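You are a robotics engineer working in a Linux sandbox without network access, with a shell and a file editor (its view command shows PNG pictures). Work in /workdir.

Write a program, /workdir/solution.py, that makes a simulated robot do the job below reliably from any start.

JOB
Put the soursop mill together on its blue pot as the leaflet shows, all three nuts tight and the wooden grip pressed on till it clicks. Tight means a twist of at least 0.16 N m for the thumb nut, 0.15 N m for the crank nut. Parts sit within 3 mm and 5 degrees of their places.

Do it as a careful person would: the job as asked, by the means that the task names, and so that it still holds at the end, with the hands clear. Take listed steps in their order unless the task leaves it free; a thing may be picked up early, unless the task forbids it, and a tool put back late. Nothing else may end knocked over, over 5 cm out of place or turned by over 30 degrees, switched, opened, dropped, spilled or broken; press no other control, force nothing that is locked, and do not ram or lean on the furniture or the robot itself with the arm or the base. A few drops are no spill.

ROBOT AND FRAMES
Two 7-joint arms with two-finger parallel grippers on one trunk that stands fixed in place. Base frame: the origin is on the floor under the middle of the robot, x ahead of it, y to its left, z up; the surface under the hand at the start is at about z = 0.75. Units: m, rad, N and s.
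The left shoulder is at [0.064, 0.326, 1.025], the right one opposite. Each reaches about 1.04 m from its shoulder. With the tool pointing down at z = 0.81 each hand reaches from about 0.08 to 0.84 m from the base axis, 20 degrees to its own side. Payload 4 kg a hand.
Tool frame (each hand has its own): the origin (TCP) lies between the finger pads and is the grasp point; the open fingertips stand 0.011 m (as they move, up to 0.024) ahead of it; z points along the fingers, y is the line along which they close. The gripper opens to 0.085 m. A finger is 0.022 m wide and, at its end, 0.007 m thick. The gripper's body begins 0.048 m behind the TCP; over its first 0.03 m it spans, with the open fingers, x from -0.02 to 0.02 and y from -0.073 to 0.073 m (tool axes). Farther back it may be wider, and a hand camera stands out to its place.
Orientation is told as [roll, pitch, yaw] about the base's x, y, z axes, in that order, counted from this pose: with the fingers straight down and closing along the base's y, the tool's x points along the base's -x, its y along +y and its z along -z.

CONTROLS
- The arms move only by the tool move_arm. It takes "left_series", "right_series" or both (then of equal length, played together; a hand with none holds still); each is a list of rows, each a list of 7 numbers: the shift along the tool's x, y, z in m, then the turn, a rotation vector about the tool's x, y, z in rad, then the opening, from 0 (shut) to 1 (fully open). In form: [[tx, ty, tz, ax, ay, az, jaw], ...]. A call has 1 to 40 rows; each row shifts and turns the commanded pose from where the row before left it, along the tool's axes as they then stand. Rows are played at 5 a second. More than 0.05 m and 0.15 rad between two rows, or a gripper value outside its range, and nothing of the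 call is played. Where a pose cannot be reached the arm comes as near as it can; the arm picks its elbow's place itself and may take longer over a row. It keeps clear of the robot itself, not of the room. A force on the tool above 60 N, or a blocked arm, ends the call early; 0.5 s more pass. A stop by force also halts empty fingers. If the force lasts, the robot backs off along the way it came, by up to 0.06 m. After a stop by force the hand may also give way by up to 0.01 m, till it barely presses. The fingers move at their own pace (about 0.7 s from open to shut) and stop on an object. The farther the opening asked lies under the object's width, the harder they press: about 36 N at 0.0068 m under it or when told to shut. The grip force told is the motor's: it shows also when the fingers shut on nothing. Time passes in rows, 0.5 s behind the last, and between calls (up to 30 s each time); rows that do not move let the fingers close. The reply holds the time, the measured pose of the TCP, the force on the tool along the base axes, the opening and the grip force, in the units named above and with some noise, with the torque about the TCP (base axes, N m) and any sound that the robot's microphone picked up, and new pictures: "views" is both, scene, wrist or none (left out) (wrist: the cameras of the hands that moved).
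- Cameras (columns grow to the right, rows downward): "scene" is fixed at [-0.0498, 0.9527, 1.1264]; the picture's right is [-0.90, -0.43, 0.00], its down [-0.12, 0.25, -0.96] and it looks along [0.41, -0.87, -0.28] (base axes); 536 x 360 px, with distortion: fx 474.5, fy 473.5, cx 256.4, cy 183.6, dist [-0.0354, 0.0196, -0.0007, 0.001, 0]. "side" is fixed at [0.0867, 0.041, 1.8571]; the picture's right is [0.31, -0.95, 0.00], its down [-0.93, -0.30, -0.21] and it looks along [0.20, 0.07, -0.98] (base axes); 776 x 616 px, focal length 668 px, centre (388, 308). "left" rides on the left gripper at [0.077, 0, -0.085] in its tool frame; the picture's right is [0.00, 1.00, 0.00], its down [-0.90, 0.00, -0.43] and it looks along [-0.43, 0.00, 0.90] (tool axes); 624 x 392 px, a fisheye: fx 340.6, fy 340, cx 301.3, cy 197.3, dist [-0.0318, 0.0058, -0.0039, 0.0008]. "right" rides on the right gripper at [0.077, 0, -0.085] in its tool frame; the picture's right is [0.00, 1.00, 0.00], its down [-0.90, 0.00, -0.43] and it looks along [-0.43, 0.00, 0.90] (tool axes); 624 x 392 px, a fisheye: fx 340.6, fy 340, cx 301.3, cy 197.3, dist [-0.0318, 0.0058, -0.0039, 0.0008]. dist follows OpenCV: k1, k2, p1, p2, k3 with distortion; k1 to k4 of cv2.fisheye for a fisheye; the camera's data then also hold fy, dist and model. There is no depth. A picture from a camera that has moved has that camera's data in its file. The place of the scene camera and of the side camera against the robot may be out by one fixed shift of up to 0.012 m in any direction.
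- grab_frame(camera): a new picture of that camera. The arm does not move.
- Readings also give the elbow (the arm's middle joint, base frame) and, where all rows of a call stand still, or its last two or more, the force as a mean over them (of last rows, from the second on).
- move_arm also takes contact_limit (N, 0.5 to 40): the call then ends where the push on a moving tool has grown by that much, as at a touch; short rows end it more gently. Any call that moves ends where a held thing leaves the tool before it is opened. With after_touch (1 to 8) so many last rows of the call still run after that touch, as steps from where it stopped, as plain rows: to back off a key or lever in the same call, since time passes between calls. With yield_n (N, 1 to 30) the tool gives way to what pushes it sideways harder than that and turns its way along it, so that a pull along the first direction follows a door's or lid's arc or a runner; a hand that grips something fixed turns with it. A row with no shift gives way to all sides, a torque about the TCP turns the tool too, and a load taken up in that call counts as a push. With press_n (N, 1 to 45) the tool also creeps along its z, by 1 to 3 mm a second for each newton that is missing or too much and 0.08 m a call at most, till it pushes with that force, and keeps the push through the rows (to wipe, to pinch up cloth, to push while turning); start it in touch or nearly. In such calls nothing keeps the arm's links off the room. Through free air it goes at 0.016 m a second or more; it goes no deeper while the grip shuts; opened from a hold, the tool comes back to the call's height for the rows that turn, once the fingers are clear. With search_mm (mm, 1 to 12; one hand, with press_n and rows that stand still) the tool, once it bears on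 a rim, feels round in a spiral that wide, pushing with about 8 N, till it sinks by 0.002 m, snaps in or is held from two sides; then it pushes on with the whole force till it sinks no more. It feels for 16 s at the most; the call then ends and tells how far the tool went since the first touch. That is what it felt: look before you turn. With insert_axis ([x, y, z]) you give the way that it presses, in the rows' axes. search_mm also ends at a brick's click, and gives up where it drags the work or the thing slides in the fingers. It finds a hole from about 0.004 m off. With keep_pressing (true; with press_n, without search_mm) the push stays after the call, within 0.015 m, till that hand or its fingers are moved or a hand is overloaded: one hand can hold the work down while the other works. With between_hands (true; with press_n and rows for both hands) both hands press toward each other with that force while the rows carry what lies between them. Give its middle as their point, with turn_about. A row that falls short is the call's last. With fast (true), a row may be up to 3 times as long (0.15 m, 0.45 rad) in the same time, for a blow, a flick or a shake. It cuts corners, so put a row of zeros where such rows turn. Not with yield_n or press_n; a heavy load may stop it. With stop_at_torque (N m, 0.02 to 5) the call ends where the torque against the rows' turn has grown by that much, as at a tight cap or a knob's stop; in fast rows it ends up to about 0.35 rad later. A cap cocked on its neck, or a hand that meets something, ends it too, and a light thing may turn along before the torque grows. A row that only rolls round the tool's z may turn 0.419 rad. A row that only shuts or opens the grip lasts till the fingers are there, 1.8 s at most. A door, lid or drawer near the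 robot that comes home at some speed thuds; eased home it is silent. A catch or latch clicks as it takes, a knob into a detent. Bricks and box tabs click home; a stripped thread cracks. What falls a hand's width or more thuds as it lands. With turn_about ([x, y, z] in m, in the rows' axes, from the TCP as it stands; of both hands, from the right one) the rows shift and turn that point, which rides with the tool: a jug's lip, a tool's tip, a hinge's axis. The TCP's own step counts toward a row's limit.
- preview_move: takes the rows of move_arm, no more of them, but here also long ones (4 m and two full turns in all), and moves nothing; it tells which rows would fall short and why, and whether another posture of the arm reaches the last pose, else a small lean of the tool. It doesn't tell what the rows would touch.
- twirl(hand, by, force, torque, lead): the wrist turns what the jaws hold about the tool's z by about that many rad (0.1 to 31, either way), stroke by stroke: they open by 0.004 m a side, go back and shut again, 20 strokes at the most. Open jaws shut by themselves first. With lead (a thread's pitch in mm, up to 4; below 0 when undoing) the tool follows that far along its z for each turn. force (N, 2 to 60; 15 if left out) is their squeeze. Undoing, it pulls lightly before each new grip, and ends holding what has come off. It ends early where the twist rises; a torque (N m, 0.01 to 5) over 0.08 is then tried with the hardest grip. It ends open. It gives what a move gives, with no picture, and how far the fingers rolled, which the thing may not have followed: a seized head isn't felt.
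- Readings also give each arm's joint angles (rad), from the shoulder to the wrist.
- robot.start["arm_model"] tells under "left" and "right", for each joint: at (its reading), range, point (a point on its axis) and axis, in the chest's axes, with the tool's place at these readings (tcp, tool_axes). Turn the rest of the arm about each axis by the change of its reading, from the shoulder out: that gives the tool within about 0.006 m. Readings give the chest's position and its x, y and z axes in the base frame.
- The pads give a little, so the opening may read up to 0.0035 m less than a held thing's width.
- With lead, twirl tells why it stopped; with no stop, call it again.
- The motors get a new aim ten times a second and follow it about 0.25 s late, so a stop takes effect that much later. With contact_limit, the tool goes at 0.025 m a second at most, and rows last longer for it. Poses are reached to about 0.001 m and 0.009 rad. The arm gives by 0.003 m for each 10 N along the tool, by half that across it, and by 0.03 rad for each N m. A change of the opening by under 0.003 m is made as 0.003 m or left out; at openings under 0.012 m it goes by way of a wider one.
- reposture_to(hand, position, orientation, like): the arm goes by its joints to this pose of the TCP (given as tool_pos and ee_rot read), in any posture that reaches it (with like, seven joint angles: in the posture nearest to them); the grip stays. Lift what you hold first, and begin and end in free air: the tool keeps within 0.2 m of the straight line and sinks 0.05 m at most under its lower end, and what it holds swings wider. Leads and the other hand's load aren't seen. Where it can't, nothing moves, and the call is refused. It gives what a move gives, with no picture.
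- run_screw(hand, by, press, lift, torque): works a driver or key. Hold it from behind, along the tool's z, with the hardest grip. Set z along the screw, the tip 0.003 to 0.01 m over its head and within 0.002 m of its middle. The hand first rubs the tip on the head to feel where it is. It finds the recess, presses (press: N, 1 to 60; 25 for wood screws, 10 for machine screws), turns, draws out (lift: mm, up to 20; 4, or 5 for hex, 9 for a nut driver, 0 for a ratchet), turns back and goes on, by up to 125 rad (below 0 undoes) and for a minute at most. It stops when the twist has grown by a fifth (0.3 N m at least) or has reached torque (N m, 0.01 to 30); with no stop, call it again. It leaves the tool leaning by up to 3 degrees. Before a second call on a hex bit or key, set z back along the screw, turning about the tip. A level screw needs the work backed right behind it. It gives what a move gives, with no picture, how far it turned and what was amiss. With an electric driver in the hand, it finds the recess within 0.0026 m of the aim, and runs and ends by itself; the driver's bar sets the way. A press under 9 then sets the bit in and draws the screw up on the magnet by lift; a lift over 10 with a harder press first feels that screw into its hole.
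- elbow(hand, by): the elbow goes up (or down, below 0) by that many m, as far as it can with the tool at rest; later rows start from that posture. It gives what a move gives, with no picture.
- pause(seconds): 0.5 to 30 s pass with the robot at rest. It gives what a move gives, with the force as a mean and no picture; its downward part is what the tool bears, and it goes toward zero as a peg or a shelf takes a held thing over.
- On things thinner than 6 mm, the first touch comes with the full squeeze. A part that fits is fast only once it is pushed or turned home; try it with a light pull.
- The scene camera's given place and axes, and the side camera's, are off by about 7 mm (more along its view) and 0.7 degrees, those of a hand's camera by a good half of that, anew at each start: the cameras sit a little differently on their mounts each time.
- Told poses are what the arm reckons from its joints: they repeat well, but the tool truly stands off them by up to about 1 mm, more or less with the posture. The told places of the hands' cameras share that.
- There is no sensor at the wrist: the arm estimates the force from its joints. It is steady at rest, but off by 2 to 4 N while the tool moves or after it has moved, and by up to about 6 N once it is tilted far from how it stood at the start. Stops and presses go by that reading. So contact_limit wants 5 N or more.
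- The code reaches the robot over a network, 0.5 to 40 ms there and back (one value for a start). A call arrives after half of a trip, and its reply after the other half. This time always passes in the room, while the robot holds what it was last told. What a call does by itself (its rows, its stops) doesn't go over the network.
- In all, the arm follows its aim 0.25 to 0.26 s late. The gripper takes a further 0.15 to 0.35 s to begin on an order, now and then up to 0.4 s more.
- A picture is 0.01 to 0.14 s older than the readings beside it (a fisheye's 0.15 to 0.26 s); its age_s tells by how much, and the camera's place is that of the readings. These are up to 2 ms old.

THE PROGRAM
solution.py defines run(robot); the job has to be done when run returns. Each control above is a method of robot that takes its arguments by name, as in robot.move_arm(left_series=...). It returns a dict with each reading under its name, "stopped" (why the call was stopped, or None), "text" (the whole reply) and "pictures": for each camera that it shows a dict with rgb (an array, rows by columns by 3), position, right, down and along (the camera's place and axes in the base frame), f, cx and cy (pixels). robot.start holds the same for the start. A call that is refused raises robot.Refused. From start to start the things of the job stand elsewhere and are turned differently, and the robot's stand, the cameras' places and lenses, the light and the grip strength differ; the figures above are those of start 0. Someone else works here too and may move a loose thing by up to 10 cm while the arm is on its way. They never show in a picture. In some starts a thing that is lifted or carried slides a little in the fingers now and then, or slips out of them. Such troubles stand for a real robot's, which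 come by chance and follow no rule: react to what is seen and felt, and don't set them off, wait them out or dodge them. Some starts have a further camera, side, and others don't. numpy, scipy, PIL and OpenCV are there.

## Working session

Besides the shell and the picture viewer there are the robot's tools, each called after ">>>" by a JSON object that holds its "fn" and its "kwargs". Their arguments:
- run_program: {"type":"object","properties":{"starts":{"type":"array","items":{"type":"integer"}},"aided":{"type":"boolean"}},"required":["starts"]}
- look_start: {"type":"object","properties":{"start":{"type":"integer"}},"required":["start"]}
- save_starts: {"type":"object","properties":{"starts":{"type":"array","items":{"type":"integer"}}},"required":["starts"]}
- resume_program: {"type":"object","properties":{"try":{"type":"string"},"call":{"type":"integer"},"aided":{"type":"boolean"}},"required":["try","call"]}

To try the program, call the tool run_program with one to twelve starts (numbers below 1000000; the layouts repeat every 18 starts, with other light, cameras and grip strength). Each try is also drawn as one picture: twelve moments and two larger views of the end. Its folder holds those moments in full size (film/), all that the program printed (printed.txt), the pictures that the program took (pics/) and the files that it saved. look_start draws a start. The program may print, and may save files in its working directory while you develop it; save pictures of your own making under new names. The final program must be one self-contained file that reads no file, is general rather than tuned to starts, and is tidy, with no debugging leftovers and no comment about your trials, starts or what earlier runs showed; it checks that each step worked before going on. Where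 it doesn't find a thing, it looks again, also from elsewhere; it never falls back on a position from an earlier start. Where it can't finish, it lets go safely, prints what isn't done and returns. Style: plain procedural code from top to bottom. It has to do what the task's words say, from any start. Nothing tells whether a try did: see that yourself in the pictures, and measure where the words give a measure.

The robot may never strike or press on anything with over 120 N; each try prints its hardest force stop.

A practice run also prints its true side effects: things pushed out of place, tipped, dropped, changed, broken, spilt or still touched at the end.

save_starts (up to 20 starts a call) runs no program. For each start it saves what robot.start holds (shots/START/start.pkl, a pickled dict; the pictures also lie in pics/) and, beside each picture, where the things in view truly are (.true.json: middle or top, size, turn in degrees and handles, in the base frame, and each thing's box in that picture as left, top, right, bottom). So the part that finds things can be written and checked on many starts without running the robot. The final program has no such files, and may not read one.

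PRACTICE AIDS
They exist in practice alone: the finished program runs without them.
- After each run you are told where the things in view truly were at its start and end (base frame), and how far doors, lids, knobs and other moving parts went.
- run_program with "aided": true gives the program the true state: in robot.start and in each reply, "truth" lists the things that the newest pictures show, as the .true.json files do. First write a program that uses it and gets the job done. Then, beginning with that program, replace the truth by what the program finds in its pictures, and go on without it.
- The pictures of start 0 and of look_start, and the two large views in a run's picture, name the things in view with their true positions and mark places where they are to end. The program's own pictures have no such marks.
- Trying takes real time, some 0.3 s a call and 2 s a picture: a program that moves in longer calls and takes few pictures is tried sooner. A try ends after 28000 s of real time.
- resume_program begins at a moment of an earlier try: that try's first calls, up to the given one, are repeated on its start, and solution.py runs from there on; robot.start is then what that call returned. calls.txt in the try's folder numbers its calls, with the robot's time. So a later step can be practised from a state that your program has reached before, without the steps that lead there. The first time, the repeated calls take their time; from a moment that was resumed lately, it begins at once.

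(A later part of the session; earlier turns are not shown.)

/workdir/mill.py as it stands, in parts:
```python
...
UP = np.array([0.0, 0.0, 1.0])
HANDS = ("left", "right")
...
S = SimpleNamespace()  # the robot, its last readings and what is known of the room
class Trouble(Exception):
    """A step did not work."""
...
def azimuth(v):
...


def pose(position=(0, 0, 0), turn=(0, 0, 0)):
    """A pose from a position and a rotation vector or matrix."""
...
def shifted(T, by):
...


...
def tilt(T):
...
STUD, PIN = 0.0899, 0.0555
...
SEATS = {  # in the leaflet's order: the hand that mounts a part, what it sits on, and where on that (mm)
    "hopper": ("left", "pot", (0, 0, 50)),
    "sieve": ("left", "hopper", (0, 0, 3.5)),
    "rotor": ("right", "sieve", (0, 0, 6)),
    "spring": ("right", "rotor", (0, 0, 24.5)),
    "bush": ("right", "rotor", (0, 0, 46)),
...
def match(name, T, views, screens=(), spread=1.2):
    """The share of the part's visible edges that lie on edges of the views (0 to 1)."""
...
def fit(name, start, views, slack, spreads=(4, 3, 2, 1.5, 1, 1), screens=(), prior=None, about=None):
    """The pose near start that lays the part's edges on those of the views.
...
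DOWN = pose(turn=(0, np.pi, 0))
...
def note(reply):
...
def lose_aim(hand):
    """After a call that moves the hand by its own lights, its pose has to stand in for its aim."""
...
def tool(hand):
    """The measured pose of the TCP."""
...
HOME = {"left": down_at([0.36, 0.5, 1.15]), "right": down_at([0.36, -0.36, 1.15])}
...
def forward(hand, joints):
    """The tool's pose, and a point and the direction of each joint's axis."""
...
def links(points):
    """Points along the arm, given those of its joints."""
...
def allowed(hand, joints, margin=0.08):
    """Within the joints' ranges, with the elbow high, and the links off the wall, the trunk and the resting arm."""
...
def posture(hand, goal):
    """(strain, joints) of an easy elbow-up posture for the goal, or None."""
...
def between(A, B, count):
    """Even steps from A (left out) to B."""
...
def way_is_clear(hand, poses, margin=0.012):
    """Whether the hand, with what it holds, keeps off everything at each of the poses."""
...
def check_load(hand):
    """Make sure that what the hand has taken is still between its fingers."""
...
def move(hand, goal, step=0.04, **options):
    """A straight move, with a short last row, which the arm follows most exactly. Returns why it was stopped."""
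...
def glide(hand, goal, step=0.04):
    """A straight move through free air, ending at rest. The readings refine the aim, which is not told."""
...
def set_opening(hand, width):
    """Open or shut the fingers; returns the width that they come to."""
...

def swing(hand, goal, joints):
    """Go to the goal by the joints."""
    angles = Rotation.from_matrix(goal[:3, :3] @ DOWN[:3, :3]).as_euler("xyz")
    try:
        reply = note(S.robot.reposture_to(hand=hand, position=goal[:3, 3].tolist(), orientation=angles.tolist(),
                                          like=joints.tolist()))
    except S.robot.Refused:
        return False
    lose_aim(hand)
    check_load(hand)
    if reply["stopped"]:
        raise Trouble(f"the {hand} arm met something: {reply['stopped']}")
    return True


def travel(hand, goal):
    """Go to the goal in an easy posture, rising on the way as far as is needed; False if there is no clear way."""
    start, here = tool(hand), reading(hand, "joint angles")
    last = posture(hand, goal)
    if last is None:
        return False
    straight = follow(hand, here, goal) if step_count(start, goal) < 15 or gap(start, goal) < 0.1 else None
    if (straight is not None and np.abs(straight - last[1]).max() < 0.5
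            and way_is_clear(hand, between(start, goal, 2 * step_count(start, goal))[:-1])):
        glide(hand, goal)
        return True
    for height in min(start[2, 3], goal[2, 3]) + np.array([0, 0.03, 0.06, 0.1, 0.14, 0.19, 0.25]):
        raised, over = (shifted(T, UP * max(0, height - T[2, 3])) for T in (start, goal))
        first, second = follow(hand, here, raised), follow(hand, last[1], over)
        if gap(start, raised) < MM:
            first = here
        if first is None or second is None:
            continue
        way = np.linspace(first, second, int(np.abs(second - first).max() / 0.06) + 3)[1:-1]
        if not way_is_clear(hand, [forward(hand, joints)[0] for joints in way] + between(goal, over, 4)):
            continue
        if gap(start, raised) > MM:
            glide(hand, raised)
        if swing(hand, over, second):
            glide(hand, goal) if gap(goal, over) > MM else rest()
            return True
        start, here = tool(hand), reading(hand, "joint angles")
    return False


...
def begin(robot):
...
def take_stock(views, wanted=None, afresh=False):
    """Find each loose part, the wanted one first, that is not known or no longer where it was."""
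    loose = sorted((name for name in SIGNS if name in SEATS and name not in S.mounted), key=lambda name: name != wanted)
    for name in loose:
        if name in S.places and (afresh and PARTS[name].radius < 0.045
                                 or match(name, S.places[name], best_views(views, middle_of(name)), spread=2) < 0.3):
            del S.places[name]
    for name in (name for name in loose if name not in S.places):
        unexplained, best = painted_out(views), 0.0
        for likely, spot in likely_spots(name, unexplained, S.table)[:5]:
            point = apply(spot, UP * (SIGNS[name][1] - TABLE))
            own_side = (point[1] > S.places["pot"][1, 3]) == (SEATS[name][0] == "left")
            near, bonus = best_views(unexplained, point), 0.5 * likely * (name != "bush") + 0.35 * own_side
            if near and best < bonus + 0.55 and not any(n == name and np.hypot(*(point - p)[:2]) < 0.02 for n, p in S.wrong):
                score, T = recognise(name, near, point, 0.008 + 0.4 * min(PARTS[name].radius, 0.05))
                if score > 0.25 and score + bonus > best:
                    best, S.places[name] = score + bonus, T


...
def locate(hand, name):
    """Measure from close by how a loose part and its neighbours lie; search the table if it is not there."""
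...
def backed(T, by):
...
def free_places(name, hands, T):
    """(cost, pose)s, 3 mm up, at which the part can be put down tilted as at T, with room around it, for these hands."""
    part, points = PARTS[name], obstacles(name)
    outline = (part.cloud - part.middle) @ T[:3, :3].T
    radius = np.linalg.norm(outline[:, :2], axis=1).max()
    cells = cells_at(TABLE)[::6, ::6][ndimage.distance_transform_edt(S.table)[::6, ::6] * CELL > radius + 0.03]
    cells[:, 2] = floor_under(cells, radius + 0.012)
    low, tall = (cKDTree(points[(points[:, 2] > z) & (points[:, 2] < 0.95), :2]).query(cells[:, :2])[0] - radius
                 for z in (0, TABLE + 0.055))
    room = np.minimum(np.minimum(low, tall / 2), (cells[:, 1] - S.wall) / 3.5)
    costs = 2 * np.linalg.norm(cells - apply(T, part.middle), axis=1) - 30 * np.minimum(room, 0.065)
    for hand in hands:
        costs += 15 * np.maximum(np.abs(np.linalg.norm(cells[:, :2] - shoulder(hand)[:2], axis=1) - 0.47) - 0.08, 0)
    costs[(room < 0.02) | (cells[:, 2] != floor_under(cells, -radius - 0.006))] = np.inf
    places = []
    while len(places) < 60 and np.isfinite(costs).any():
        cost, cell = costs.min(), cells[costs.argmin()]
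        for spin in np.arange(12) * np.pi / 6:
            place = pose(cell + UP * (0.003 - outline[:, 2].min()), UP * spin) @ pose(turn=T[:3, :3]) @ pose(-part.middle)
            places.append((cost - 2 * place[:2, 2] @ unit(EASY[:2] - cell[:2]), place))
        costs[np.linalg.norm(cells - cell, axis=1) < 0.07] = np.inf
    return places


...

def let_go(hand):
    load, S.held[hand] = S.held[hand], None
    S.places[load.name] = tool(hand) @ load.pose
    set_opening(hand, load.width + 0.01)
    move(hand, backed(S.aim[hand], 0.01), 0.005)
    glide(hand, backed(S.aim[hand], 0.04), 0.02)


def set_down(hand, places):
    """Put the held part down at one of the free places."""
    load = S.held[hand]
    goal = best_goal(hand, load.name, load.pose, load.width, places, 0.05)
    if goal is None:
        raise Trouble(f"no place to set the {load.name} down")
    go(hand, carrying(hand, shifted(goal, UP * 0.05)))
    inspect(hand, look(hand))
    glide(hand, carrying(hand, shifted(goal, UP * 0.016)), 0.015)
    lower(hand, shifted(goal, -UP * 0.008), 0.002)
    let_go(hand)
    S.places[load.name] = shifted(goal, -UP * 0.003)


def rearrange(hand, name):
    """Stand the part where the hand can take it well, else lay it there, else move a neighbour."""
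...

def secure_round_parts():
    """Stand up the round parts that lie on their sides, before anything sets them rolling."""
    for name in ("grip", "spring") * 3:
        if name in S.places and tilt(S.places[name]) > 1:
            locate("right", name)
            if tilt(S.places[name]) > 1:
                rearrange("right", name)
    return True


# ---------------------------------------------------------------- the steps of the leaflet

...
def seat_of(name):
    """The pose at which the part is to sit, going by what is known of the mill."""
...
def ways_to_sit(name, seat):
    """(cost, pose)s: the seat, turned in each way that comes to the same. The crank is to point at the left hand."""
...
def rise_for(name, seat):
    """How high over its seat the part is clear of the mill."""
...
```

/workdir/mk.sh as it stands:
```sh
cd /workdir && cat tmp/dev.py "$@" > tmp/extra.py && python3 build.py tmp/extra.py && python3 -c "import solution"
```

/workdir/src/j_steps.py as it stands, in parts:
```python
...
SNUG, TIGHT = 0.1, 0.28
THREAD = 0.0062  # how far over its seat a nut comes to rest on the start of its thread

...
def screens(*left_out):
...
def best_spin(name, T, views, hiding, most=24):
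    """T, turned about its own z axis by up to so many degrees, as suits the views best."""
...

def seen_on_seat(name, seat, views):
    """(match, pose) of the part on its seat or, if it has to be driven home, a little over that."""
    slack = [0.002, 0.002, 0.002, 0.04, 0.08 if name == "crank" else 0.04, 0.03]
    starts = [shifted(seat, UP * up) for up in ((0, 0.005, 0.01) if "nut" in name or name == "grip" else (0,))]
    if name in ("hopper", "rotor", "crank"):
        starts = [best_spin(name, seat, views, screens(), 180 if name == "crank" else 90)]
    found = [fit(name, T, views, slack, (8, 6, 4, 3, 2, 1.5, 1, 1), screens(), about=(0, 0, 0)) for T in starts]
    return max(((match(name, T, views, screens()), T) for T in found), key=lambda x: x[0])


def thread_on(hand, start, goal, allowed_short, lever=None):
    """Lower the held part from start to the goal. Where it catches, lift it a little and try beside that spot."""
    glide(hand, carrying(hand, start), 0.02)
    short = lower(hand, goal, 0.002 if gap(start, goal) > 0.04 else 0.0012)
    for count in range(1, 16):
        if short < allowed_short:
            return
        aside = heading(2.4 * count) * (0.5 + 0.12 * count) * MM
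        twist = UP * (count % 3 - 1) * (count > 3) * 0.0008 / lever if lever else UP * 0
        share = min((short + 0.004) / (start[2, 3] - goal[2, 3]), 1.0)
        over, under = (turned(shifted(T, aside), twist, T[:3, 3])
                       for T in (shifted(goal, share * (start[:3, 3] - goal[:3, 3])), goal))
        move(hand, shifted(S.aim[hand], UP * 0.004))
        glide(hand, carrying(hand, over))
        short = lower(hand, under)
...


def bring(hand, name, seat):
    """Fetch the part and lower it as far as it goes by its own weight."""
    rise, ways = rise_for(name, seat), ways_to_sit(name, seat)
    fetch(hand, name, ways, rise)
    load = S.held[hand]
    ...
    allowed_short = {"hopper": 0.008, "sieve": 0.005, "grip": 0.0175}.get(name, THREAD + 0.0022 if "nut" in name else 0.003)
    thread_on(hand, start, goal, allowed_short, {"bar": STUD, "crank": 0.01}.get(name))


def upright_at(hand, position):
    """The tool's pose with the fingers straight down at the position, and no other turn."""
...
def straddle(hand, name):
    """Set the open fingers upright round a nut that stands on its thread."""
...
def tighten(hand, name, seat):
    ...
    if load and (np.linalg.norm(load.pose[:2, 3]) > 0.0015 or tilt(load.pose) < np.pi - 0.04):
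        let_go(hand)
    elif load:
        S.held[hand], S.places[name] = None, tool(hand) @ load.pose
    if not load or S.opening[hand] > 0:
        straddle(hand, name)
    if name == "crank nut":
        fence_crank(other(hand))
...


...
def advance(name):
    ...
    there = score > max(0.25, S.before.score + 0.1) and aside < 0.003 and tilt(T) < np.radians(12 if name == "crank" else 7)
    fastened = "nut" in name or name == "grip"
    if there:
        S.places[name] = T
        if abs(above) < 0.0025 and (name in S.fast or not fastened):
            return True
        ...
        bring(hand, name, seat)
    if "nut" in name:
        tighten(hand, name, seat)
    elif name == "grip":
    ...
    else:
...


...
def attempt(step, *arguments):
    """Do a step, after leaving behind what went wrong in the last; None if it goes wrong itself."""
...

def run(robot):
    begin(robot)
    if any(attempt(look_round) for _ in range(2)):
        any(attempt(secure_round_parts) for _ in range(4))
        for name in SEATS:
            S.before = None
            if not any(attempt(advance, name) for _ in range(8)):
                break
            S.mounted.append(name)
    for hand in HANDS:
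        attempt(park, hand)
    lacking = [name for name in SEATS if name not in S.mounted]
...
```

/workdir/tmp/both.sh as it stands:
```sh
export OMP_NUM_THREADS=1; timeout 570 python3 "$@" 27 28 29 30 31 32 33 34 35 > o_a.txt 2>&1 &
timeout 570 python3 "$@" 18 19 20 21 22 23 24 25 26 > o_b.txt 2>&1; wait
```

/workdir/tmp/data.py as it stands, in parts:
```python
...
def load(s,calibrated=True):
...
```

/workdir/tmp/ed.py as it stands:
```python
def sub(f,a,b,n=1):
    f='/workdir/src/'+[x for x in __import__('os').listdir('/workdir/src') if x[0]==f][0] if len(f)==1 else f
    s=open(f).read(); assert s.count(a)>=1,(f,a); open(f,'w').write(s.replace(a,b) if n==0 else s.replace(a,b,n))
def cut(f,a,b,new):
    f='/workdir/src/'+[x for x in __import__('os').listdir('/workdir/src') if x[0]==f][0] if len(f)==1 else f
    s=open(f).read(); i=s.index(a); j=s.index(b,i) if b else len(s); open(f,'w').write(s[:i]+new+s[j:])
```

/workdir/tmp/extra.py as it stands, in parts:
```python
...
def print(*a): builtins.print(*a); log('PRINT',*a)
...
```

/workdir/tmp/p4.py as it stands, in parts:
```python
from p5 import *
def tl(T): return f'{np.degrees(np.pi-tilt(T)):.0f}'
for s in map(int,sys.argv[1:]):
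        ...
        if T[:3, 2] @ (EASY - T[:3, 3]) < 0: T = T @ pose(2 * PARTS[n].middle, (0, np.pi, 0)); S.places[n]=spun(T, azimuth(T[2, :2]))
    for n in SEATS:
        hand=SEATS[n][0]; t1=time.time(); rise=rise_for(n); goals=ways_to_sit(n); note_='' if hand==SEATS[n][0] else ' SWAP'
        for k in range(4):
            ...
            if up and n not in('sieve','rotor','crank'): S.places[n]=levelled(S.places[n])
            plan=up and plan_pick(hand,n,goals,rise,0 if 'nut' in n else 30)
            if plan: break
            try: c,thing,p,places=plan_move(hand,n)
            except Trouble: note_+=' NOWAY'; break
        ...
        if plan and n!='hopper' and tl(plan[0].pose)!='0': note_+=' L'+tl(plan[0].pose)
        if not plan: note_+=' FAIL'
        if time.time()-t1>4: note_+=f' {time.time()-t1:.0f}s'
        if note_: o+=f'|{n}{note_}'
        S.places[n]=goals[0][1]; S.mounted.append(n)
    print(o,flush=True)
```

```bash
cd /workdir && cat > tmp/e1.py <<'EOF'
from ed import *
cut('f','def swing(','def travel(','''def swing(hand, goal, first, last, splits=2):
    """Go to the goal by the joints, from the first posture to the last; in halves where the arm refuses the whole."""
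    angles = Rotation.from_matrix(goal[:3, :3] @ DOWN[:3, :3]).as_euler("xyz")
    try:
        reply = note(S.robot.reposture_to(hand=hand, position=goal[:3, 3].tolist(), orientation=angles.tolist(),
                                          like=last.tolist()))
    except S.robot.Refused:
        middle = (first + last) / 2
        return (splits > 0 and swing(hand, forward(hand, middle)[0], first, middle, splits - 1)
                and swing(hand, goal, middle, last, splits - 1))
    lose_aim(hand)
    check_load(hand)
    if reply["stopped"]:
        raise Trouble(f"the {hand} arm met something: {reply['stopped']}")
    return True


''')
sub('f','if swing(hand, over, second):','if swing(hand, over, first, second):')
sub('f','''        if not way_is_clear(hand, [forward(hand, joints)[0] for joints in way] + between(goal, over, 4)):
''','''        if not (all(allowed(hand, joints, 0) for joints in way[::4])
                and way_is_clear(hand, [forward(hand, joints)[0] for joints in way] + between(goal, over, 4))):
''')
cut('j','def seen_on_seat','def thread_on','''def seen_on_seat(name, seat, views):
    """(match, pose) of the part on its seat or, if it has to be driven home, a little over that."""
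    slack, hiding = [0.002, 0.002, 0.002, 0.04, 0.08 if name == "crank" else 0.04, 0.03], screens(name)
    starts = [shifted(seat, UP * up) for up in ((0, 0.005, 0.01) if name in FASTENED else (0,))]
    if name in ("hopper", "rotor", "crank"):
        starts = [best_spin(name, seat, views, hiding, 180 if name == "crank" else 90)]
    found = [fit(name, T, views, slack, (8, 6, 4, 3, 2, 1.5, 1, 1), hiding, about=(0, 0, 0)) for T in starts]
    return max(((match(name, T, views, hiding), T) for T in found), key=lambda x: x[0])


''')
sub('j','THREAD = 0.0062','FASTENED = ("first thumb nut", "second thumb nut", "crank nut", "grip")\nTHREAD = 0.0062')
sub('j','''{"bar": STUD, "crank": 0.01}.get(name))
''','''{"bar": STUD, "crank": 0.01}.get(name))
    S.places[name] = tool(hand) @ load.pose if name in FASTENED else goal
    S.mounted.append(name)
''')
cut('i','def let_go','def set_down','''def let_go(hand):
    set_opening(hand, S.held[hand].width + 0.01)
    S.held[hand] = None
    move(hand, backed(S.aim[hand], 0.01), 0.005)
    glide(hand, backed(S.aim[hand], 0.04), 0.02)


''')
sub('i','''    set_opening(hand, S.held[hand].width + 0.01)
    S.held[hand] = None
''','''    load, S.held[hand] = S.held[hand], None
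    set_opening(hand, load.width + 0.01)
''')
sub('i','''    let_go(hand)
    S.places[load.name] = shifted(goal, -UP * 0.003)
''','''    S.places[load.name] = shifted(goal, -UP * 0.003)
    let_go(hand)
''')
sub('j','''    elif load:
        S.held[hand], S.places[name] = None, tool(hand) @ load.pose
    if not load or S.opening[hand] > 0:
        straddle(hand, name)
''','''    if not S.held[hand]:
        straddle(hand, name)
    S.held[hand] = None
''')
cut('j','    fastened = "nut"','    if "nut" in name:\n        tighten','''    S.mounted = [part for part in S.mounted if part != name] + [name] * bool(there)
    if there:
        level = name in ("hopper", "sieve", "bar")
        S.places[name] = pose([*T[:2, 3], seat[2, 3]], UP * azimuth(T[:3, 0])) if level else T
        if abs(above) < 0.0025 and (name in S.fast or name not in FASTENED):
            return True
    if not (there and name in FASTENED):
        bring(hand, name, seat)
''')
sub('j','''    """Fetch the part and lower it as far as it goes by its own weight."""
''','''    """Fetch the part and lower it as far as it goes by its own weight."""
    S.mounted = [part for part in S.mounted if part != name]
''')
sub('j','''    S.mounted = [part for part in S.mounted if part != name] + [name] * bool(there)
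    if there:
''','''    if there:
        S.mounted += [name] * (name not in S.mounted)
''')
cut('j','def run(robot)',None,'''def run(robot):
    begin(robot)
    lacking = list(SEATS)
    if any(attempt(look_round) for _ in range(2)):
        any(attempt(secure_round_parts) for _ in range(4))
        while lacking and any(attempt(advance, lacking[0]) for _ in range(8)):
            lacking, S.before = lacking[1:], None
    for hand in HANDS:
        attempt(park, hand)
    print(f"Not done: {', '.join(lacking)}." if lacking else "The mill is together.")
''')
cut('i','def secure_round_parts',None,'''def secure_round_parts():
    """Stand up the round parts that lie on their sides, before anything sets them rolling."""
    for name in ("grip", "spring") * 3:
        if name not in S.places or tilt(S.places[name]) > 1:
            locate("right", name)
            if tilt(S.places[name]) > 1:
                rearrange("right", name)
    return True


''')
sub('i','''    costs[(room < 0.02)''','''    costs += 20 * np.maximum(0.42 - cells[:, 0], 0) * (tilt(T) > 0.5)
    costs[(room < 0.02)''')
EOF
PYTHONPATH=tmp python3 tmp/e1.py && sh mk.sh && python3 tmp/lint.py && sed -n '/^def tighten/,/^def run/p' src/j_steps.py
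```

```text
unused ['rays_of']
S attrs ['aim', 'arms', 'before', 'fast', 'held', 'mount', 'mounted', 'now', 'opening', 'places', 'resting', 'robot', 'samples', 'table', 'troubled', 'wall', 'wrong']
lines 1708 longest 135
def tighten(hand, name, seat):
    """Tighten a nut that is held on its thread, or stands on it."""
    load = S.held[hand]
    if load and (np.linalg.norm(load.pose[:2, 3]) > 0.0015 or tilt(load.pose) < np.pi - 0.04):
        let_go(hand)
    if not S.held[hand]:
        straddle(hand, name)
    S.held[hand] = None
    if name == "crank nut":
        fence_crank(other(hand))
    screw_down(hand, name, seat)
    if name == "crank nut":
        set_opening(other(hand), 0.03)
        glide(other(hand), backed(S.aim[other(hand)], 0.07), 0.02)


def press_down(hand, depth):
    """Press straight down, harder and harder, until something clicks."""
    goal = shifted(tool(hand), -UP * depth)
    for limit in (12, 12, 12, 12):
        move(hand, goal, 0.002, contact_limit=limit)
        if "click" in S.now["text"]:
            return True
    return False


def press_grip(hand, seat):
    """Press the grip home on its pin: in the fingers if it is held, else with their tips."""
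    if S.held[hand]:
        clicked = press_down(hand, (tool(hand) @ S.held[hand].pose)[2, 3] - seat[2, 3] + 0.02)
        let_go(hand)
    else:
        set_opening(hand, 0)
        top = apply(S.places["grip"], UP * 0.042)
        for lean in (0, 0.15, 0.3):
            T = pose(top, UP * (azimuth(top - shoulder(hand)) + np.pi)) @ DOWN @ pose(turn=(0, lean, 0)) @ pose(-UP * reach_of_tips(0))
            if travel(hand, shifted(T, UP * 0.018)):
                break
        else:
            raise Trouble("the grip cannot be reached")
        clicked = press_down(hand, top[2] - seat[2, 3])
        glide(hand, shifted(T, UP * 0.02), 0.01)
    if clicked:
        S.fast.append("grip")


def advance(name):
    """Look at the part's seat and do what is still lacking there; returns whether nothing was."""
    hand = SEATS[name][0]
    views = view_seat(hand, name)
    seat = measure_seat(name, views)
    score, T = seen_on_seat(name, seat, views)
    S.before = S.before or SimpleNamespace(score=score, views=views)
    aside, above = np.linalg.norm(T[:2, 3] - seat[:2, 3]), T[2, 3] - seat[2, 3]
    there = score > max(0.25, S.before.score + 0.1) and aside < 0.003 and tilt(T) < np.radians(12 if name == "crank" else 7)
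    if there:
        S.mounted += [name] * (name not in S.mounted)
        level = name in ("hopper", "sieve", "bar")
        S.places[name] = pose([*T[:2, 3], seat[2, 3]], UP * azimuth(T[:3, 0])) if level else T
        if abs(above) < 0.0025 and (name in S.fast or name not in FASTENED):
            return True
    if not (there and name in FASTENED):
        bring(hand, name, seat)
    if "nut" in name:
        tighten(hand, name, seat)
    elif name == "grip":
        press_grip(hand, seat)
    else:
        let_go(hand)
    return False


def withdraw():
    """Bring both hands into free air, and set down what they still hold."""
    for hand in HANDS[::-1]:
        rest()
        lose_aim(hand)
        load = S.held[hand]
        if load:
            move(hand, shifted(S.aim[hand], UP * np.clip(0.94 - (tool(hand) @ load.pose)[2, 3], 0, 0.12)), 0.01)
            set_down(hand, free_places(load.name, [hand], levelled(tool(hand) @ load.pose)))
        elif not way_is_clear(hand, [tool(hand)]):
            set_opening(hand, width_of(hand) + 0.01)
            move(hand, backed(S.aim[hand], 0.06), 0.01)


def attempt(step, *arguments):
    """Do a step, after leaving behind what went wrong in the last; None if it goes wrong itself."""
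    try:
        if S.troubled:
            withdraw()
        S.troubled = False
        return step(*arguments)
    except Trouble as trouble:
        print(f"Trouble: {trouble}.")
        S.troubled = True


def run(robot):
```

```bash
cd /workdir && cat > tmp/e1.py <<'EOF'
from ed import *
sub('j','''            del S.places[name]
            raise Trouble(f"the {name} fell off''','''            S.mounted.remove(name)
            del S.places[name]
            raise Trouble(f"the {name} fell off''')
EOF
PYTHONPATH=tmp python3 tmp/e1.py && sh mk.sh && cd tmp && python3 - <<'EOF'
import re
s=open('p4.py').read()
s=s.replace("rise=rise_for(n); goals=ways_to_sit(n);","seat=seat_of(n); rise=rise_for(n,seat); goals=ways_to_sit(n,seat);")
s=s.replace("try: c,thing,p,places=plan_move(hand,n)","try: rearrange(hand,n); c,thing,p,places=got")
s=s.replace("def tl(T)","got=[]\ndef _take(c,thing,*p): got[:]=[c,thing,p]\ndef _sd(c,places): got.append(places)\nmill.take=_take; mill.set_down=_sd\ndef tl(T)")
s=s.replace("    for n in SEATS:\n        hand","    S.resting={h:np.zeros((1,3)) for h in HANDS}; S.resting={h:links(forward(h,posture(h,HOME[h])[1])[1]) for h in HANDS}\n    for n in ['grip!','spring!']+list(SEATS):\n        pre=n.endswith('!'); n=n.rstrip('!')\n        hand")
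s=s.replace("plan=up and plan_pick","if pre and tilt(S.places[n])<1: plan=None; break\n            plan=up and plan_pick")
s=s.replace("if not plan: note_","if not plan and not pre: note_")
s=s.replace("        S.places[n]=goals[0][1]; S.mounted.append(n)","        if not pre: S.places[n]=goals[0][1]; S.mounted.append(n)")
open('p4.py','w').write(s)
EOF
sh both.sh p4.py; cat o_b.txt o_a.txt | cut -c1-420
```

```text
18|grip [ t85>0 55/30 w20 c0.3 d6]|sieve c0.4 L15|crank nut [ t42>0 27/15 w20 c0.0 d6]
19|grip [ t85>0 25/60 w13 c0.0 d7]|rotor L15|bush [ OTHER t48>48 3/3 w20 c0.2 d28] [ t48>0 33/15 w20 c0.0 d12]|second thumb nut [ t47>0 11/45 w20 c0.0 d14]|crank [ t90>0 45/45 w20 c1.1 d29]|crank nut [ t63>0 63/0 w20 c0.2 d15]
20|grip [ t85>85 5/5 w20 c0.0 d5] [ t85>0 55/30 w20 c0.3 d10]|rotor L30|grip L15
21|grip [ t85>0 40/45 w20 c0.3 d13]|crank nut [ t42>0 11/45 w20 c0.2 d14]
22|grip [ t85>85 5/5 w13 c0.3 d25] [ t85>0 55/30 w20 c0.3 d18]|bush [ t11>0 11/0 w20 c0.4 d14]|first thumb nut [ t48>0 48/0 w20 c0.2 d4]
23|grip [ t85>0 25/60 w20 c0.0 d1]|rotor L30|bush c0.2|crank [ t30>0 16/45 w20 c1.0 d14]|crank nut [ t42>0 11/45 w20 c0.2 d25]|grip L15
24|grip [ t85>0 40/45 w20 c0.3 d3]|spring [ t90>0 30/60 w20 c0.2 d13]|bush c0.2|grip L15 6s
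25|grip [ t85>0 55/30 w20 c0.3 d33]|crank [ t15>0 15/0 w20 c0.2 d17]
26|grip [ t85>0 55/30 w20 c0.3 d4]|rotor L15|first thumb nut [ t48>0 21/30 w20 c0.2 d10]|crank [ t90>0 30/60 w20 c1.0 d24] c0.5 L15|grip L15
27|grip NOWAY|rotor L30|bush [ t27>0 13/15 w20 c0.4 d27]|second thumb nut [ t43>0 43/0 w20 c0.2 d6]|grip [ t85>0 40/45 w20 c0.3 d20]
28|spring [ t90>90 0/0 w20 c0.0 d18] [ t90>0 30/60 w20 c0.5 d1]|sieve c0.4 L15|rotor L15|bush c0.2|crank c0.4
29|grip [ t85>0 25/60 w20 c0.6 d11]|second thumb nut [ t43>0 13/30 w20 c0.0 d10]|crank [ t36>0 9/45 w20 c1.0 d28]
30|grip [ t85>0 40/45 w20 c0.3 d5]|crank w8 c0.4|crank nut [ t42>0 12/30 w20 c0.0 d20]
31|grip [ t85>85 5/5 w20 c0.0 d25] [ t85>0 40/45 w20 c0.3 d3]
32|grip [ t85>85 5/5 w20 c0.0 d8] [ t85>0 55/30 w20 c0.3 d2]|bush c0.2|second thumb nut [ t49>0 12/45 w20 c0.0 d11]|crank c0.5
33|grip [ t85>0 40/45 w20 c0.3 d28]|spring [ t90>0 30/60 w20 c0.2 d4]|bush [MOVE crank t0>0 0/0 w20 c0.2 d7] [ t33>0 18/15 w20 c0.0 d17]
34|grip [ t85>0 25/60 w20 c0.0 d9]|first thumb nut [ t44>0 44/0 w20 c0.2 d3]|crank [ t81>81 9/9 w13 c0.0 d26] [ t81>0 36/45 w20 c1.0 d4]|grip L15 5s
35|grip [ t85>85 5/5 w20 c0.0 d5] [ t85>0 55/30 w20 c0.3 d2]|rotor L15|bush c0.2|crank [ t24>0 22/45 w20 c1.0 d13] c0.5 L15|grip L15
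```

```bash
cd /workdir && cat > tmp/e1.py <<'EOF'
from ed import *
cut('i','def secure_round_parts',None,'''def stand_up(name):
    """Stand up a round part that lies on its side, before anything sets it rolling; returns whether it stood."""
    if name not in S.places or tilt(S.places[name]) > 1:
        locate("right", name)
    if tilt(S.places[name]) < 1:
        return True
    rearrange("right", name)
    return False


''')
sub('j','''        any(attempt(secure_round_parts) for _ in range(4))
''','''        for name in ("grip", "spring"):
            any(attempt(stand_up, name) for _ in range(4))
''')
EOF
PYTHONPATH=tmp python3 tmp/e1.py && sh mk.sh && python3 tmp/lint.py | head -1
```

```text
unused ['rays_of']
```

>>> {"fn": "run_program", "kwargs": {"starts": [36,37,38,39,40,41,42,43], "aided": true}}

```text
start 36: the program ran to its end; ended at 2417 s after 1120 calls; force stops 0; side effects: none; picture: runs/018_start36/film.png
truly, at the start (base frame, m): enamel catch pot middle [0.478, 0.113, 0.785], turned 172.0 degrees; mill hopper middle [0.494, 0.443, 0.799], turned -99.0 degrees; sieve disc middle [0.292, 0.277, 0.768], turned 52.0 degrees; red paddle rotor middle [0.551, -0.276, 0.808], turned -111.0 degrees; coil spring middle [0.558, -0.181, 0.769], turned 8.0 degrees; brass bush middle [0.425, -0.328, 0.763], turned -13.0 degrees; bridge bar middle [0.306, -0.209, 0.771], turned -90.0 degrees; crank arm middle [0.422, -0.274, 0.773], turned 82.0 degrees; thumb nut middle [0.463, 0.287, 0.766], turned -164.0 degrees; thumb nut middle [0.358, 0.509, 0.766], turned 67.0 degrees; crank nut middle [0.318, -0.064, 0.762], turned -164.0 degrees; wooden crank grip middle [0.524, -0.142, 0.771], turned -150.0 degrees; soursop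 mill parts board middle [0.416, -0.21, 0.764], turned -90.0 degrees; soursop mill parts board middle [0.428, 0.374, 0.754], turned -96.0 degrees; soursop mill leaflet middle [0.742, 0.043, 0.883], turned -84.0 degrees
truly, at the end (base frame, m): enamel catch pot middle [0.478, 0.114, 0.785], turned 172.0 degrees; mill hopper middle [0.477, 0.113, 0.841], turned -123.0 degrees; sieve disc middle [0.476, 0.113, 0.814], turned 51.0 degrees; red paddle rotor middle [0.477, 0.114, 0.861], turned -137.0 degrees; coil spring middle [0.477, 0.114, 0.845], turned -6.0 degrees; brass bush middle [0.477, 0.115, 0.861], turned 29.0 degrees; bridge bar middle [0.478, 0.114, 0.869], turned -124.0 degrees; crank arm middle [0.497, 0.137, 0.904], turned 50.0 degrees; thumb nut middle [0.428, 0.038, 0.88], turned 176.0 degrees; thumb nut middle [0.527, 0.189, 0.88], turned 56.0 degrees; crank nut middle [0.479, 0.116, 0.911], turned 50.0 degrees; wooden crank grip middle [0.515, 0.159, 0.92], turned 23.0 degrees; soursop mill parts board middle [0.428, 0.374, 0.754], turned -96.0 degrees; soursop mill parts board middle [0.416, -0.21, 0.764], turned -90.0 degrees
Trouble: the grip slipped out of the fingers.
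Trouble: the grip slipped out of the fingers.
Trouble: the first thumb nut slipped out of the fingers.
Trouble: the right hand met something: stopped in row 2 (right hand): the held thing left the tool; the commanded pose is now the measured one.
Trouble: the right hand met something: stopped in row 2 (right hand): the held thing left the tool; the commanded pose is now the measured one.
Trouble: the right hand met something: stopped in row 2 (right hand): the held thing left the tool; the commanded pose is now the measured one.
Trouble: the right hand met something: stopped in row 2 (right hand): the held thing left the tool; the commanded pose is now the measured one.
Trouble: the right hand met something: stopped in row 2 (right hand): the held thing left the tool; the commanded pose is now the measured one.
Trouble: the right hand met something: stopped in row 2 (right hand): the held thing left the tool; the commanded pose is now the measured one.
Not done: grip.

start 37: the program ran to its end; ended at 12 s after 6 calls; force stops 0; side effects: none; picture: runs/018_start37/film.png
truly, at the start (base frame, m): enamel catch pot middle [0.512, 0.049, 0.785], turned 8.0 degrees; mill hopper middle [0.547, 0.44, 0.799], turned -109.0 degrees; sieve disc middle [0.365, 0.286, 0.768], turned -91.0 degrees; red paddle rotor middle [0.606, -0.364, 0.802], turned -133.0 degrees; coil spring middle [0.546, -0.188, 0.769], turned 45.0 degrees; brass bush middle [0.262, -0.316, 0.761], turned 104.0 degrees; bridge bar middle [0.307, -0.275, 0.771], turned -85.0 degrees; crank arm middle [0.308, -0.109, 0.76], turned -5.0 degrees; thumb nut middle [0.48, 0.258, 0.766], turned -156.0 degrees; thumb nut middle [0.299, 0.385, 0.761], turned 153.0 degrees; crank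 nut middle [0.403, -0.122, 0.764], turned 154.0 degrees; wooden crank grip middle [0.529, -0.136, 0.771], turned -119.0 degrees; soursop mill leaflet middle [0.745, 0.083, 0.883], turned -92.0 degrees; soursop mill parts board middle [0.416, -0.265, 0.764], turned -85.0 degrees; soursop mill parts board middle [0.462, 0.344, 0.754], turned -91.0 degrees
truly, at the end (base frame, m): enamel catch pot middle [0.512, 0.049, 0.785], turned 8.0 degrees; mill hopper middle [0.547, 0.44, 0.799], turned -109.0 degrees; sieve disc middle [0.365, 0.286, 0.768], turned -91.0 degrees; red paddle rotor middle [0.606, -0.364, 0.802], turned -133.0 degrees; coil spring middle [0.546, -0.188, 0.769], turned 45.0 degrees; brass bush middle [0.262, -0.316, 0.761], turned 104.0 degrees; bridge bar middle [0.307, -0.275, 0.771], turned -85.0 degrees; crank arm middle [0.308, -0.109, 0.76], turned -5.0 degrees; thumb nut middle [0.48, 0.258, 0.766], turned -156.0 degrees; thumb nut middle [0.299, 0.385, 0.761], turned 153.0 degrees; crank nut middle [0.403, -0.122, 0.764], turned 154.0 degrees; wooden crank grip middle [0.529, -0.136, 0.771], turned -119.0 degrees; soursop mill parts board middle [0.416, -0.265, 0.764], turned -85.0 degrees; soursop mill parts board middle [0.462, 0.344, 0.754], turned -91.0 degrees
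Trouble: no clear way for the right hand to [ 0.36 -0.36  1.15].
Trouble: no clear way for the right hand to [ 0.36 -0.36  1.15].
Trouble: no clear way for the right hand to [ 0.36 -0.36  1.15].
Not done: hopper, sieve, rotor, spring, bush, bar, first thumb nut, second thumb nut, crank, crank nut, grip.

start 38: the program ran to its end; ended at 4070 s after 2006 calls; force stops 0; side effects: none; picture: runs/018_start38/film.png
truly, at the start (base frame, m): enamel catch pot middle [0.589, 0.036, 0.785], turned 135.0 degrees; mill hopper middle [0.587, 0.354, 0.799], turned -89.0 degrees; sieve disc middle [0.418, 0.242, 0.768], turned 107.0 degrees; red paddle rotor middle [0.68, -0.358, 0.804], turned 107.0 degrees; coil spring middle [0.678, -0.229, 0.769], turned 125.0 degrees; brass bush middle [0.557, -0.218, 0.763], turned -63.0 degrees; bridge bar middle [0.415, -0.262, 0.771], turned -90.0 degrees; crank arm middle [0.597, -0.207, 0.773], turned -121.0 degrees; thumb nut middle [0.382, 0.436, 0.766], turned 30.0 degrees; thumb nut middle [0.449, 0.47, 0.766], turned -119.0 degrees; crank nut middle [0.665, -0.142, 0.767], turned -121.0 degrees; wooden crank grip middle [0.578, -0.443, 0.763], turned 146.0 degrees; soursop mill parts board middle [0.525, -0.262, 0.764], turned -90.0 degrees; soursop mill parts board middle [0.527, 0.353, 0.754], turned -89.0 degrees; soursop mill leaflet middle [0.838, 0.011, 0.883], turned -97.0 degrees
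truly, at the end (base frame, m): enamel catch pot middle [0.587, 0.036, 0.785], turned 135.0 degrees; mill hopper middle [0.587, 0.036, 0.841], turned 53.0 degrees; sieve disc middle [0.586, 0.036, 0.814], turned 94.0 degrees; red paddle rotor middle [0.587, 0.037, 0.861], turned 46.0 degrees; coil spring middle [0.587, 0.036, 0.845], turned 118.0 degrees; brass bush middle [0.587, 0.037, 0.861], turned -80.0 degrees; bridge bar middle [0.586, 0.037, 0.869], turned -127.0 degrees; crank arm middle [0.606, 0.059, 0.904], turned 50.0 degrees; thumb nut middle [0.641, 0.108, 0.88], turned 8.0 degrees; thumb nut middle [0.533, -0.036, 0.88], turned -139.0 degrees; crank nut middle [0.588, 0.038, 0.911], turned -157.0 degrees; wooden crank grip middle [0.5, -0.368, 0.779], turned 46.0 degrees; soursop mill parts board middle [0.525, -0.262, 0.764], turned -90.0 degrees
Trouble: the crank nut was not found.
Trouble: the crank nut was not found.
Trouble: the crank nut was not found.
Trouble: the crank nut was not found.
Trouble: the crank nut was not found.
Trouble: the crank nut was not found.
Trouble: the crank nut was not found.
Not done: crank nut, grip.

start 39: the program ran to its end; ended at 3652 s after 1788 calls; force stops 0; side effects: none; picture: runs/018_start39/film.png
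truly, at the start (base frame, m): enamel catch pot middle [0.501, 0.085, 0.785], turned -171.0 degrees; mill hopper middle [0.542, 0.379, 0.799], turned -93.0 degrees; sieve disc middle [0.345, 0.332, 0.768], turned -159.0 degrees; red paddle rotor middle [0.617, -0.138, 0.809], turned 171.0 degrees; coil spring middle [0.435, -0.294, 0.769], turned 66.0 degrees; brass bush middle [0.393, -0.119, 0.755], turned -49.0 degrees; bridge bar middle [0.376, -0.291, 0.771], turned -84.0 degrees; crank arm middle [0.641, -0.334, 0.773], turned -119.0 degrees; thumb nut middle [0.427, 0.468, 0.766], turned 4.0 degrees; thumb nut middle [0.375, 0.482, 0.766], turned 59.0 degrees; crank nut middle [0.313, -0.253, 0.762], turned -96.0 degrees; wooden crank grip middle [0.415, -0.255, 0.771], turned 115.0 degrees; soursop mill parts board middle [0.486, -0.28, 0.764], turned -84.0 degrees; soursop mill parts board middle [0.482, 0.381, 0.754], turned -93.0 degrees
truly, at the end (base frame, m): enamel catch pot middle [0.499, 0.086, 0.785], turned -172.0 degrees; mill hopper middle [0.498, 0.087, 0.841], turned -143.0 degrees; sieve disc middle [0.498, 0.086, 0.814], turned -175.0 degrees; red paddle rotor middle [0.498, 0.087, 0.861], turned -122.0 degrees; coil spring middle [0.499, 0.087, 0.845], turned 97.0 degrees; brass bush middle [0.499, 0.088, 0.861], turned -41.0 degrees; bridge bar middle [0.498, 0.087, 0.869], turned 37.0 degrees; crank arm middle [0.507, 0.116, 0.904], turned 72.0 degrees; thumb nut middle [0.426, 0.032, 0.88], turned -15.0 degrees; thumb nut middle [0.569, 0.141, 0.88], turned 49.0 degrees; crank nut middle [0.498, 0.089, 0.911], turned -14.0 degrees; wooden crank grip middle [0.536, -0.259, 0.779], turned -155.0 degrees; soursop mill parts board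 middle [0.486, -0.28, 0.764], turned -84.0 degrees; soursop mill parts board middle [0.482, 0.381, 0.754], turned -93.0 degrees
Trouble: the crank nut does not come tight.
Trouble: the crank nut was not found.
Trouble: the crank nut was not found.
Trouble: the crank nut was not found.
Trouble: the crank nut was not found.
Trouble: the crank nut was not found.
Trouble: the crank nut was not found.
Not done: crank nut, grip.

start 40: the program ran to its end; ended at 3909 s after 2027 calls; force stops 0; side effects: none; picture: runs/018_start40/film.png
truly, at the start (base frame, m): enamel catch pot middle [0.49, 0.031, 0.785], turned 93.0 degrees; mill hopper middle [0.506, 0.289, 0.799], turned 6.0 degrees; sieve disc middle [0.307, 0.255, 0.768], turned -22.0 degrees; red paddle rotor middle [0.481, -0.295, 0.809], turned 12.0 degrees; coil spring middle [0.578, -0.252, 0.769], turned -89.0 degrees; brass bush middle [0.309, -0.404, 0.76], turned -16.0 degrees; bridge bar middle [0.314, -0.263, 0.771], turned -88.0 degrees; crank arm middle [0.56, -0.123, 0.773], turned -77.0 degrees; thumb nut middle [0.394, 0.482, 0.761], turned -18.0 degrees; thumb nut middle [0.31, 0.42, 0.766], turned 168.0 degrees; crank nut middle [0.449, -0.131, 0.767], turned 39.0 degrees; wooden crank grip middle [0.27, -0.159, 0.771], turned 86.0 degrees; soursop mill leaflet middle [0.744, 0.065, 0.883], turned -88.0 degrees; soursop mill parts board middle [0.424, 0.339, 0.754], turned -90.0 degrees; soursop mill parts board middle [0.424, -0.259, 0.764], turned -88.0 degrees
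truly, at the end (base frame, m): enamel catch pot middle [0.49, 0.03, 0.785], turned 93.0 degrees; mill hopper middle [0.489, 0.031, 0.841], turned -132.0 degrees; sieve disc middle [0.488, 0.03, 0.814], turned -33.0 degrees; red paddle rotor middle [0.488, 0.031, 0.861], turned 33.0 degrees; coil spring middle [0.488, 0.031, 0.845], turned -111.0 degrees; brass bush middle [0.489, 0.032, 0.861], turned 55.0 degrees; bridge bar middle [0.489, 0.03, 0.869], turned 47.0 degrees; crank arm middle [0.51, 0.051, 0.904], turned 44.0 degrees; thumb nut middle [0.428, -0.036, 0.88], turned 45.0 degrees; thumb nut middle [0.549, 0.097, 0.88], turned 142.0 degrees; crank nut middle [0.49, 0.032, 0.911], turned 132.0 degrees; wooden crank grip middle [0.609, -0.355, 0.771], turned 2.0 degrees; soursop mill parts board middle [0.424, -0.259, 0.764], turned -88.0 degrees; soursop mill parts board middle [0.424, 0.339, 0.754], turned -90.0 degrees
Trouble: the crank nut does not come tight.
Trouble: the crank nut was not found.
Trouble: the crank nut was not found.
Trouble: the crank nut was not found.
Trouble: the crank nut was not found.
Trouble: the crank nut was not found.
Trouble: the crank nut was not found.
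Trouble: the crank nut was not found.
Not done: crank nut, grip.

start 41: the program ran to its end; ended at 2126 s after 980 calls; force stops 0; side effects: none; picture: runs/018_start41/film.png
truly, at the start (base frame, m): enamel catch pot middle [0.539, 0.138, 0.785], turned -27.0 degrees; mill hopper middle [0.563, 0.524, 0.799], turned 80.0 degrees; sieve disc middle [0.348, 0.403, 0.768], turned 23.0 degrees; red paddle rotor middle [0.61, -0.327, 0.801], turned 159.0 degrees; coil spring middle [0.594, -0.162, 0.769], turned -53.0 degrees; brass bush middle [0.552, -0.205, 0.763], turned -79.0 degrees; bridge bar middle [0.357, -0.17, 0.771], turned -88.0 degrees; crank arm middle [0.428, -0.103, 0.776], turned -8.0 degrees; thumb nut middle [0.424, 0.573, 0.766], turned 2.0 degrees; thumb nut middle [0.556, 0.346, 0.766], turned -111.0 degrees; crank nut middle [0.538, -0.019, 0.762], turned -177.0 degrees; wooden crank grip middle [0.546, -0.102, 0.771], turned -73.0 degrees; soursop mill leaflet middle [0.787, 0.114, 0.883], turned -90.0 degrees; soursop mill parts board middle [0.467, -0.166, 0.764], turned -88.0 degrees; soursop mill parts board middle [0.489, 0.472, 0.754], turned -92.0 degrees
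truly, at the end (base frame, m): enamel catch pot middle [0.538, 0.139, 0.785], turned -28.0 degrees; mill hopper middle [0.538, 0.138, 0.841], turned 59.0 degrees; sieve disc middle [0.538, 0.137, 0.814], turned 25.0 degrees; red paddle rotor middle [0.538, 0.139, 0.861], turned -123.0 degrees; coil spring middle [0.538, 0.138, 0.845], turned -53.0 degrees; brass bush middle [0.538, 0.139, 0.861], turned -33.0 degrees; bridge bar middle [0.539, 0.138, 0.869], turned 59.0 degrees; crank arm middle [0.553, 0.165, 0.904], turned 61.0 degrees; thumb nut middle [0.585, 0.215, 0.88], turned -12.0 degrees; thumb nut middle [0.491, 0.061, 0.88], turned -128.0 degrees; crank nut middle [0.539, 0.14, 0.911], turned -140.0 degrees; wooden crank grip middle [0.566, 0.19, 0.921], turned -155.0 degrees; soursop mill parts board middle [0.489, 0.472, 0.754], turned -92.0 degrees
Trouble: the right hand met something: stopped in row 2 (right hand): the held thing left the tool; the commanded pose is now the measured one.
Trouble: the right hand met something: stopped in row 2 (right hand): the held thing left the tool; the commanded pose is now the measured one.
Trouble: the right hand met something: stopped in row 2 (right hand): the held thing left the tool; the commanded pose is now the measured one.
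Trouble: the grip cannot be reached.
Trouble: the right hand fell short of [0.57 0.18 0.96].
Trouble: the right hand met something: stopped in row 2 (right hand): the held thing left the tool; the commanded pose is now the measured one.
Trouble: the grip cannot be reached.
Not done: grip.

start 42: the program ran to its end; ended at 922 s after 564 calls; force stops 0; side effects: none; picture: runs/018_start42/film.png
truly, at the start (base frame, m): enamel catch pot middle [0.529, 0.101, 0.785], turned -33.0 degrees; mill hopper middle [0.531, 0.421, 0.799], turned 77.0 degrees; sieve disc middle [0.36, 0.342, 0.768], turned -88.0 degrees; red paddle rotor middle [0.627, -0.307, 0.809], turned 85.0 degrees; coil spring middle [0.649, -0.227, 0.758], turned 91.0 degrees; brass bush middle [0.63, -0.069, 0.755], turned 4.0 degrees; bridge bar middle [0.363, -0.24, 0.771], turned -87.0 degrees; crank arm middle [0.466, -0.357, 0.773], turned 0.0 degrees; thumb nut middle [0.366, 0.532, 0.766], turned -167.0 degrees; thumb nut middle [0.342, 0.48, 0.766], turned 71.0 degrees; crank nut middle [0.422, -0.07, 0.759], turned -83.0 degrees; wooden crank grip middle [0.579, -0.15, 0.771], turned 37.0 degrees; soursop mill parts board middle [0.473, -0.235, 0.764], turned -87.0 degrees; soursop mill parts board middle [0.453, 0.406, 0.754], turned -88.0 degrees
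truly, at the end (base frame, m): enamel catch pot middle [0.529, 0.101, 0.785], turned -33.0 degrees; mill hopper middle [0.531, 0.102, 0.846], turned 61.0 degrees; sieve disc middle [0.36, 0.342, 0.768], turned -88.0 degrees; red paddle rotor middle [0.614, -0.306, 0.808], turned 85.0 degrees; coil spring middle [0.499, -0.116, 0.769], turned -135.0 degrees; brass bush middle [0.63, -0.069, 0.755], turned 4.0 degrees; bridge bar middle [0.363, -0.24, 0.771], turned -87.0 degrees; crank arm middle [0.466, -0.357, 0.773], turned 0.0 degrees; thumb nut middle [0.366, 0.532, 0.766], turned -167.0 degrees; thumb nut middle [0.342, 0.48, 0.766], turned 71.0 degrees; crank nut middle [0.422, -0.07, 0.759], turned -83.0 degrees; wooden crank grip middle [0.572, -0.14, 0.779], turned -64.0 degrees; soursop mill parts board middle [0.453, 0.406, 0.754], turned -88.0 degrees; soursop mill parts board middle [0.473, -0.235, 0.764], turned -87.0 degrees
Trouble: the grip slipped out of the fingers.
Trouble: the hopper was not found.
Trouble: the mill was not found.
Trouble: the mill was not found.
Trouble: the mill was not found.
Trouble: the mill was not found.
Trouble: the mill was not found.
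Trouble: the mill was not found.
Not done: hopper, sieve, rotor, spring, bush, bar, first thumb nut, second thumb nut, crank, crank nut, grip.

start 43: the program ran to its end; ended at 12 s after 6 calls; force stops 0; side effects: none; picture: runs/018_start43/film.png
truly, at the start (base frame, m): enamel catch pot middle [0.604, -0.033, 0.785], turned 157.0 degrees; mill hopper middle [0.674, 0.348, 0.799], turned 53.0 degrees; sieve disc middle [0.448, 0.152, 0.768], turned -160.0 degrees; red paddle rotor middle [0.697, -0.42, 0.808], turned 69.0 degrees; coil spring middle [0.483, -0.432, 0.769], turned -4.0 degrees; brass bush middle [0.589, -0.496, 0.763], turned 125.0 degrees; bridge bar middle [0.461, -0.344, 0.771], turned -101.0 degrees; crank arm middle [0.403, -0.352, 0.77], turned 96.0 degrees; thumb nut middle [0.46, 0.327, 0.766], turned -80.0 degrees; thumb nut middle [0.502, 0.326, 0.766], turned -13.0 degrees; crank nut middle [0.517, -0.363, 0.767], turned -11.0 degrees; wooden crank grip middle [0.693, -0.333, 0.771], turned -129.0 degrees; soursop mill parts board middle [0.586, 0.253, 0.754], turned -80.0 degrees; soursop mill parts board middle [0.57, -0.364, 0.764], turned -101.0 degrees; soursop mill leaflet middle [0.88, -0.037, 0.883], turned -89.0 degrees
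truly, at the end (base frame, m): enamel catch pot middle [0.604, -0.033, 0.785], turned 157.0 degrees; mill hopper middle [0.674, 0.348, 0.799], turned 53.0 degrees; sieve disc middle [0.448, 0.152, 0.768], turned -160.0 degrees; red paddle rotor middle [0.697, -0.42, 0.808], turned 69.0 degrees; coil spring middle [0.483, -0.432, 0.769], turned -4.0 degrees; brass bush middle [0.589, -0.496, 0.763], turned 125.0 degrees; bridge bar middle [0.461, -0.344, 0.771], turned -101.0 degrees; crank arm middle [0.403, -0.352, 0.77], turned 96.0 degrees; thumb nut middle [0.46, 0.327, 0.766], turned -80.0 degrees; thumb nut middle [0.502, 0.326, 0.766], turned -13.0 degrees; crank nut middle [0.517, -0.363, 0.767], turned -11.0 degrees; wooden crank grip middle [0.693, -0.333, 0.771], turned -129.0 degrees; soursop mill parts board middle [0.57, -0.364, 0.764], turned -101.0 degrees
Trouble: no clear way for the right hand to [ 0.36 -0.36  1.15].
Trouble: no clear way for the right hand to [ 0.36 -0.36  1.15].
Trouble: no clear way for the right hand to [ 0.36 -0.36  1.15].
Not done: hopper, sieve, rotor, spring, bush, bar, first thumb nut, second thumb nut, crank, crank nut, grip.
```

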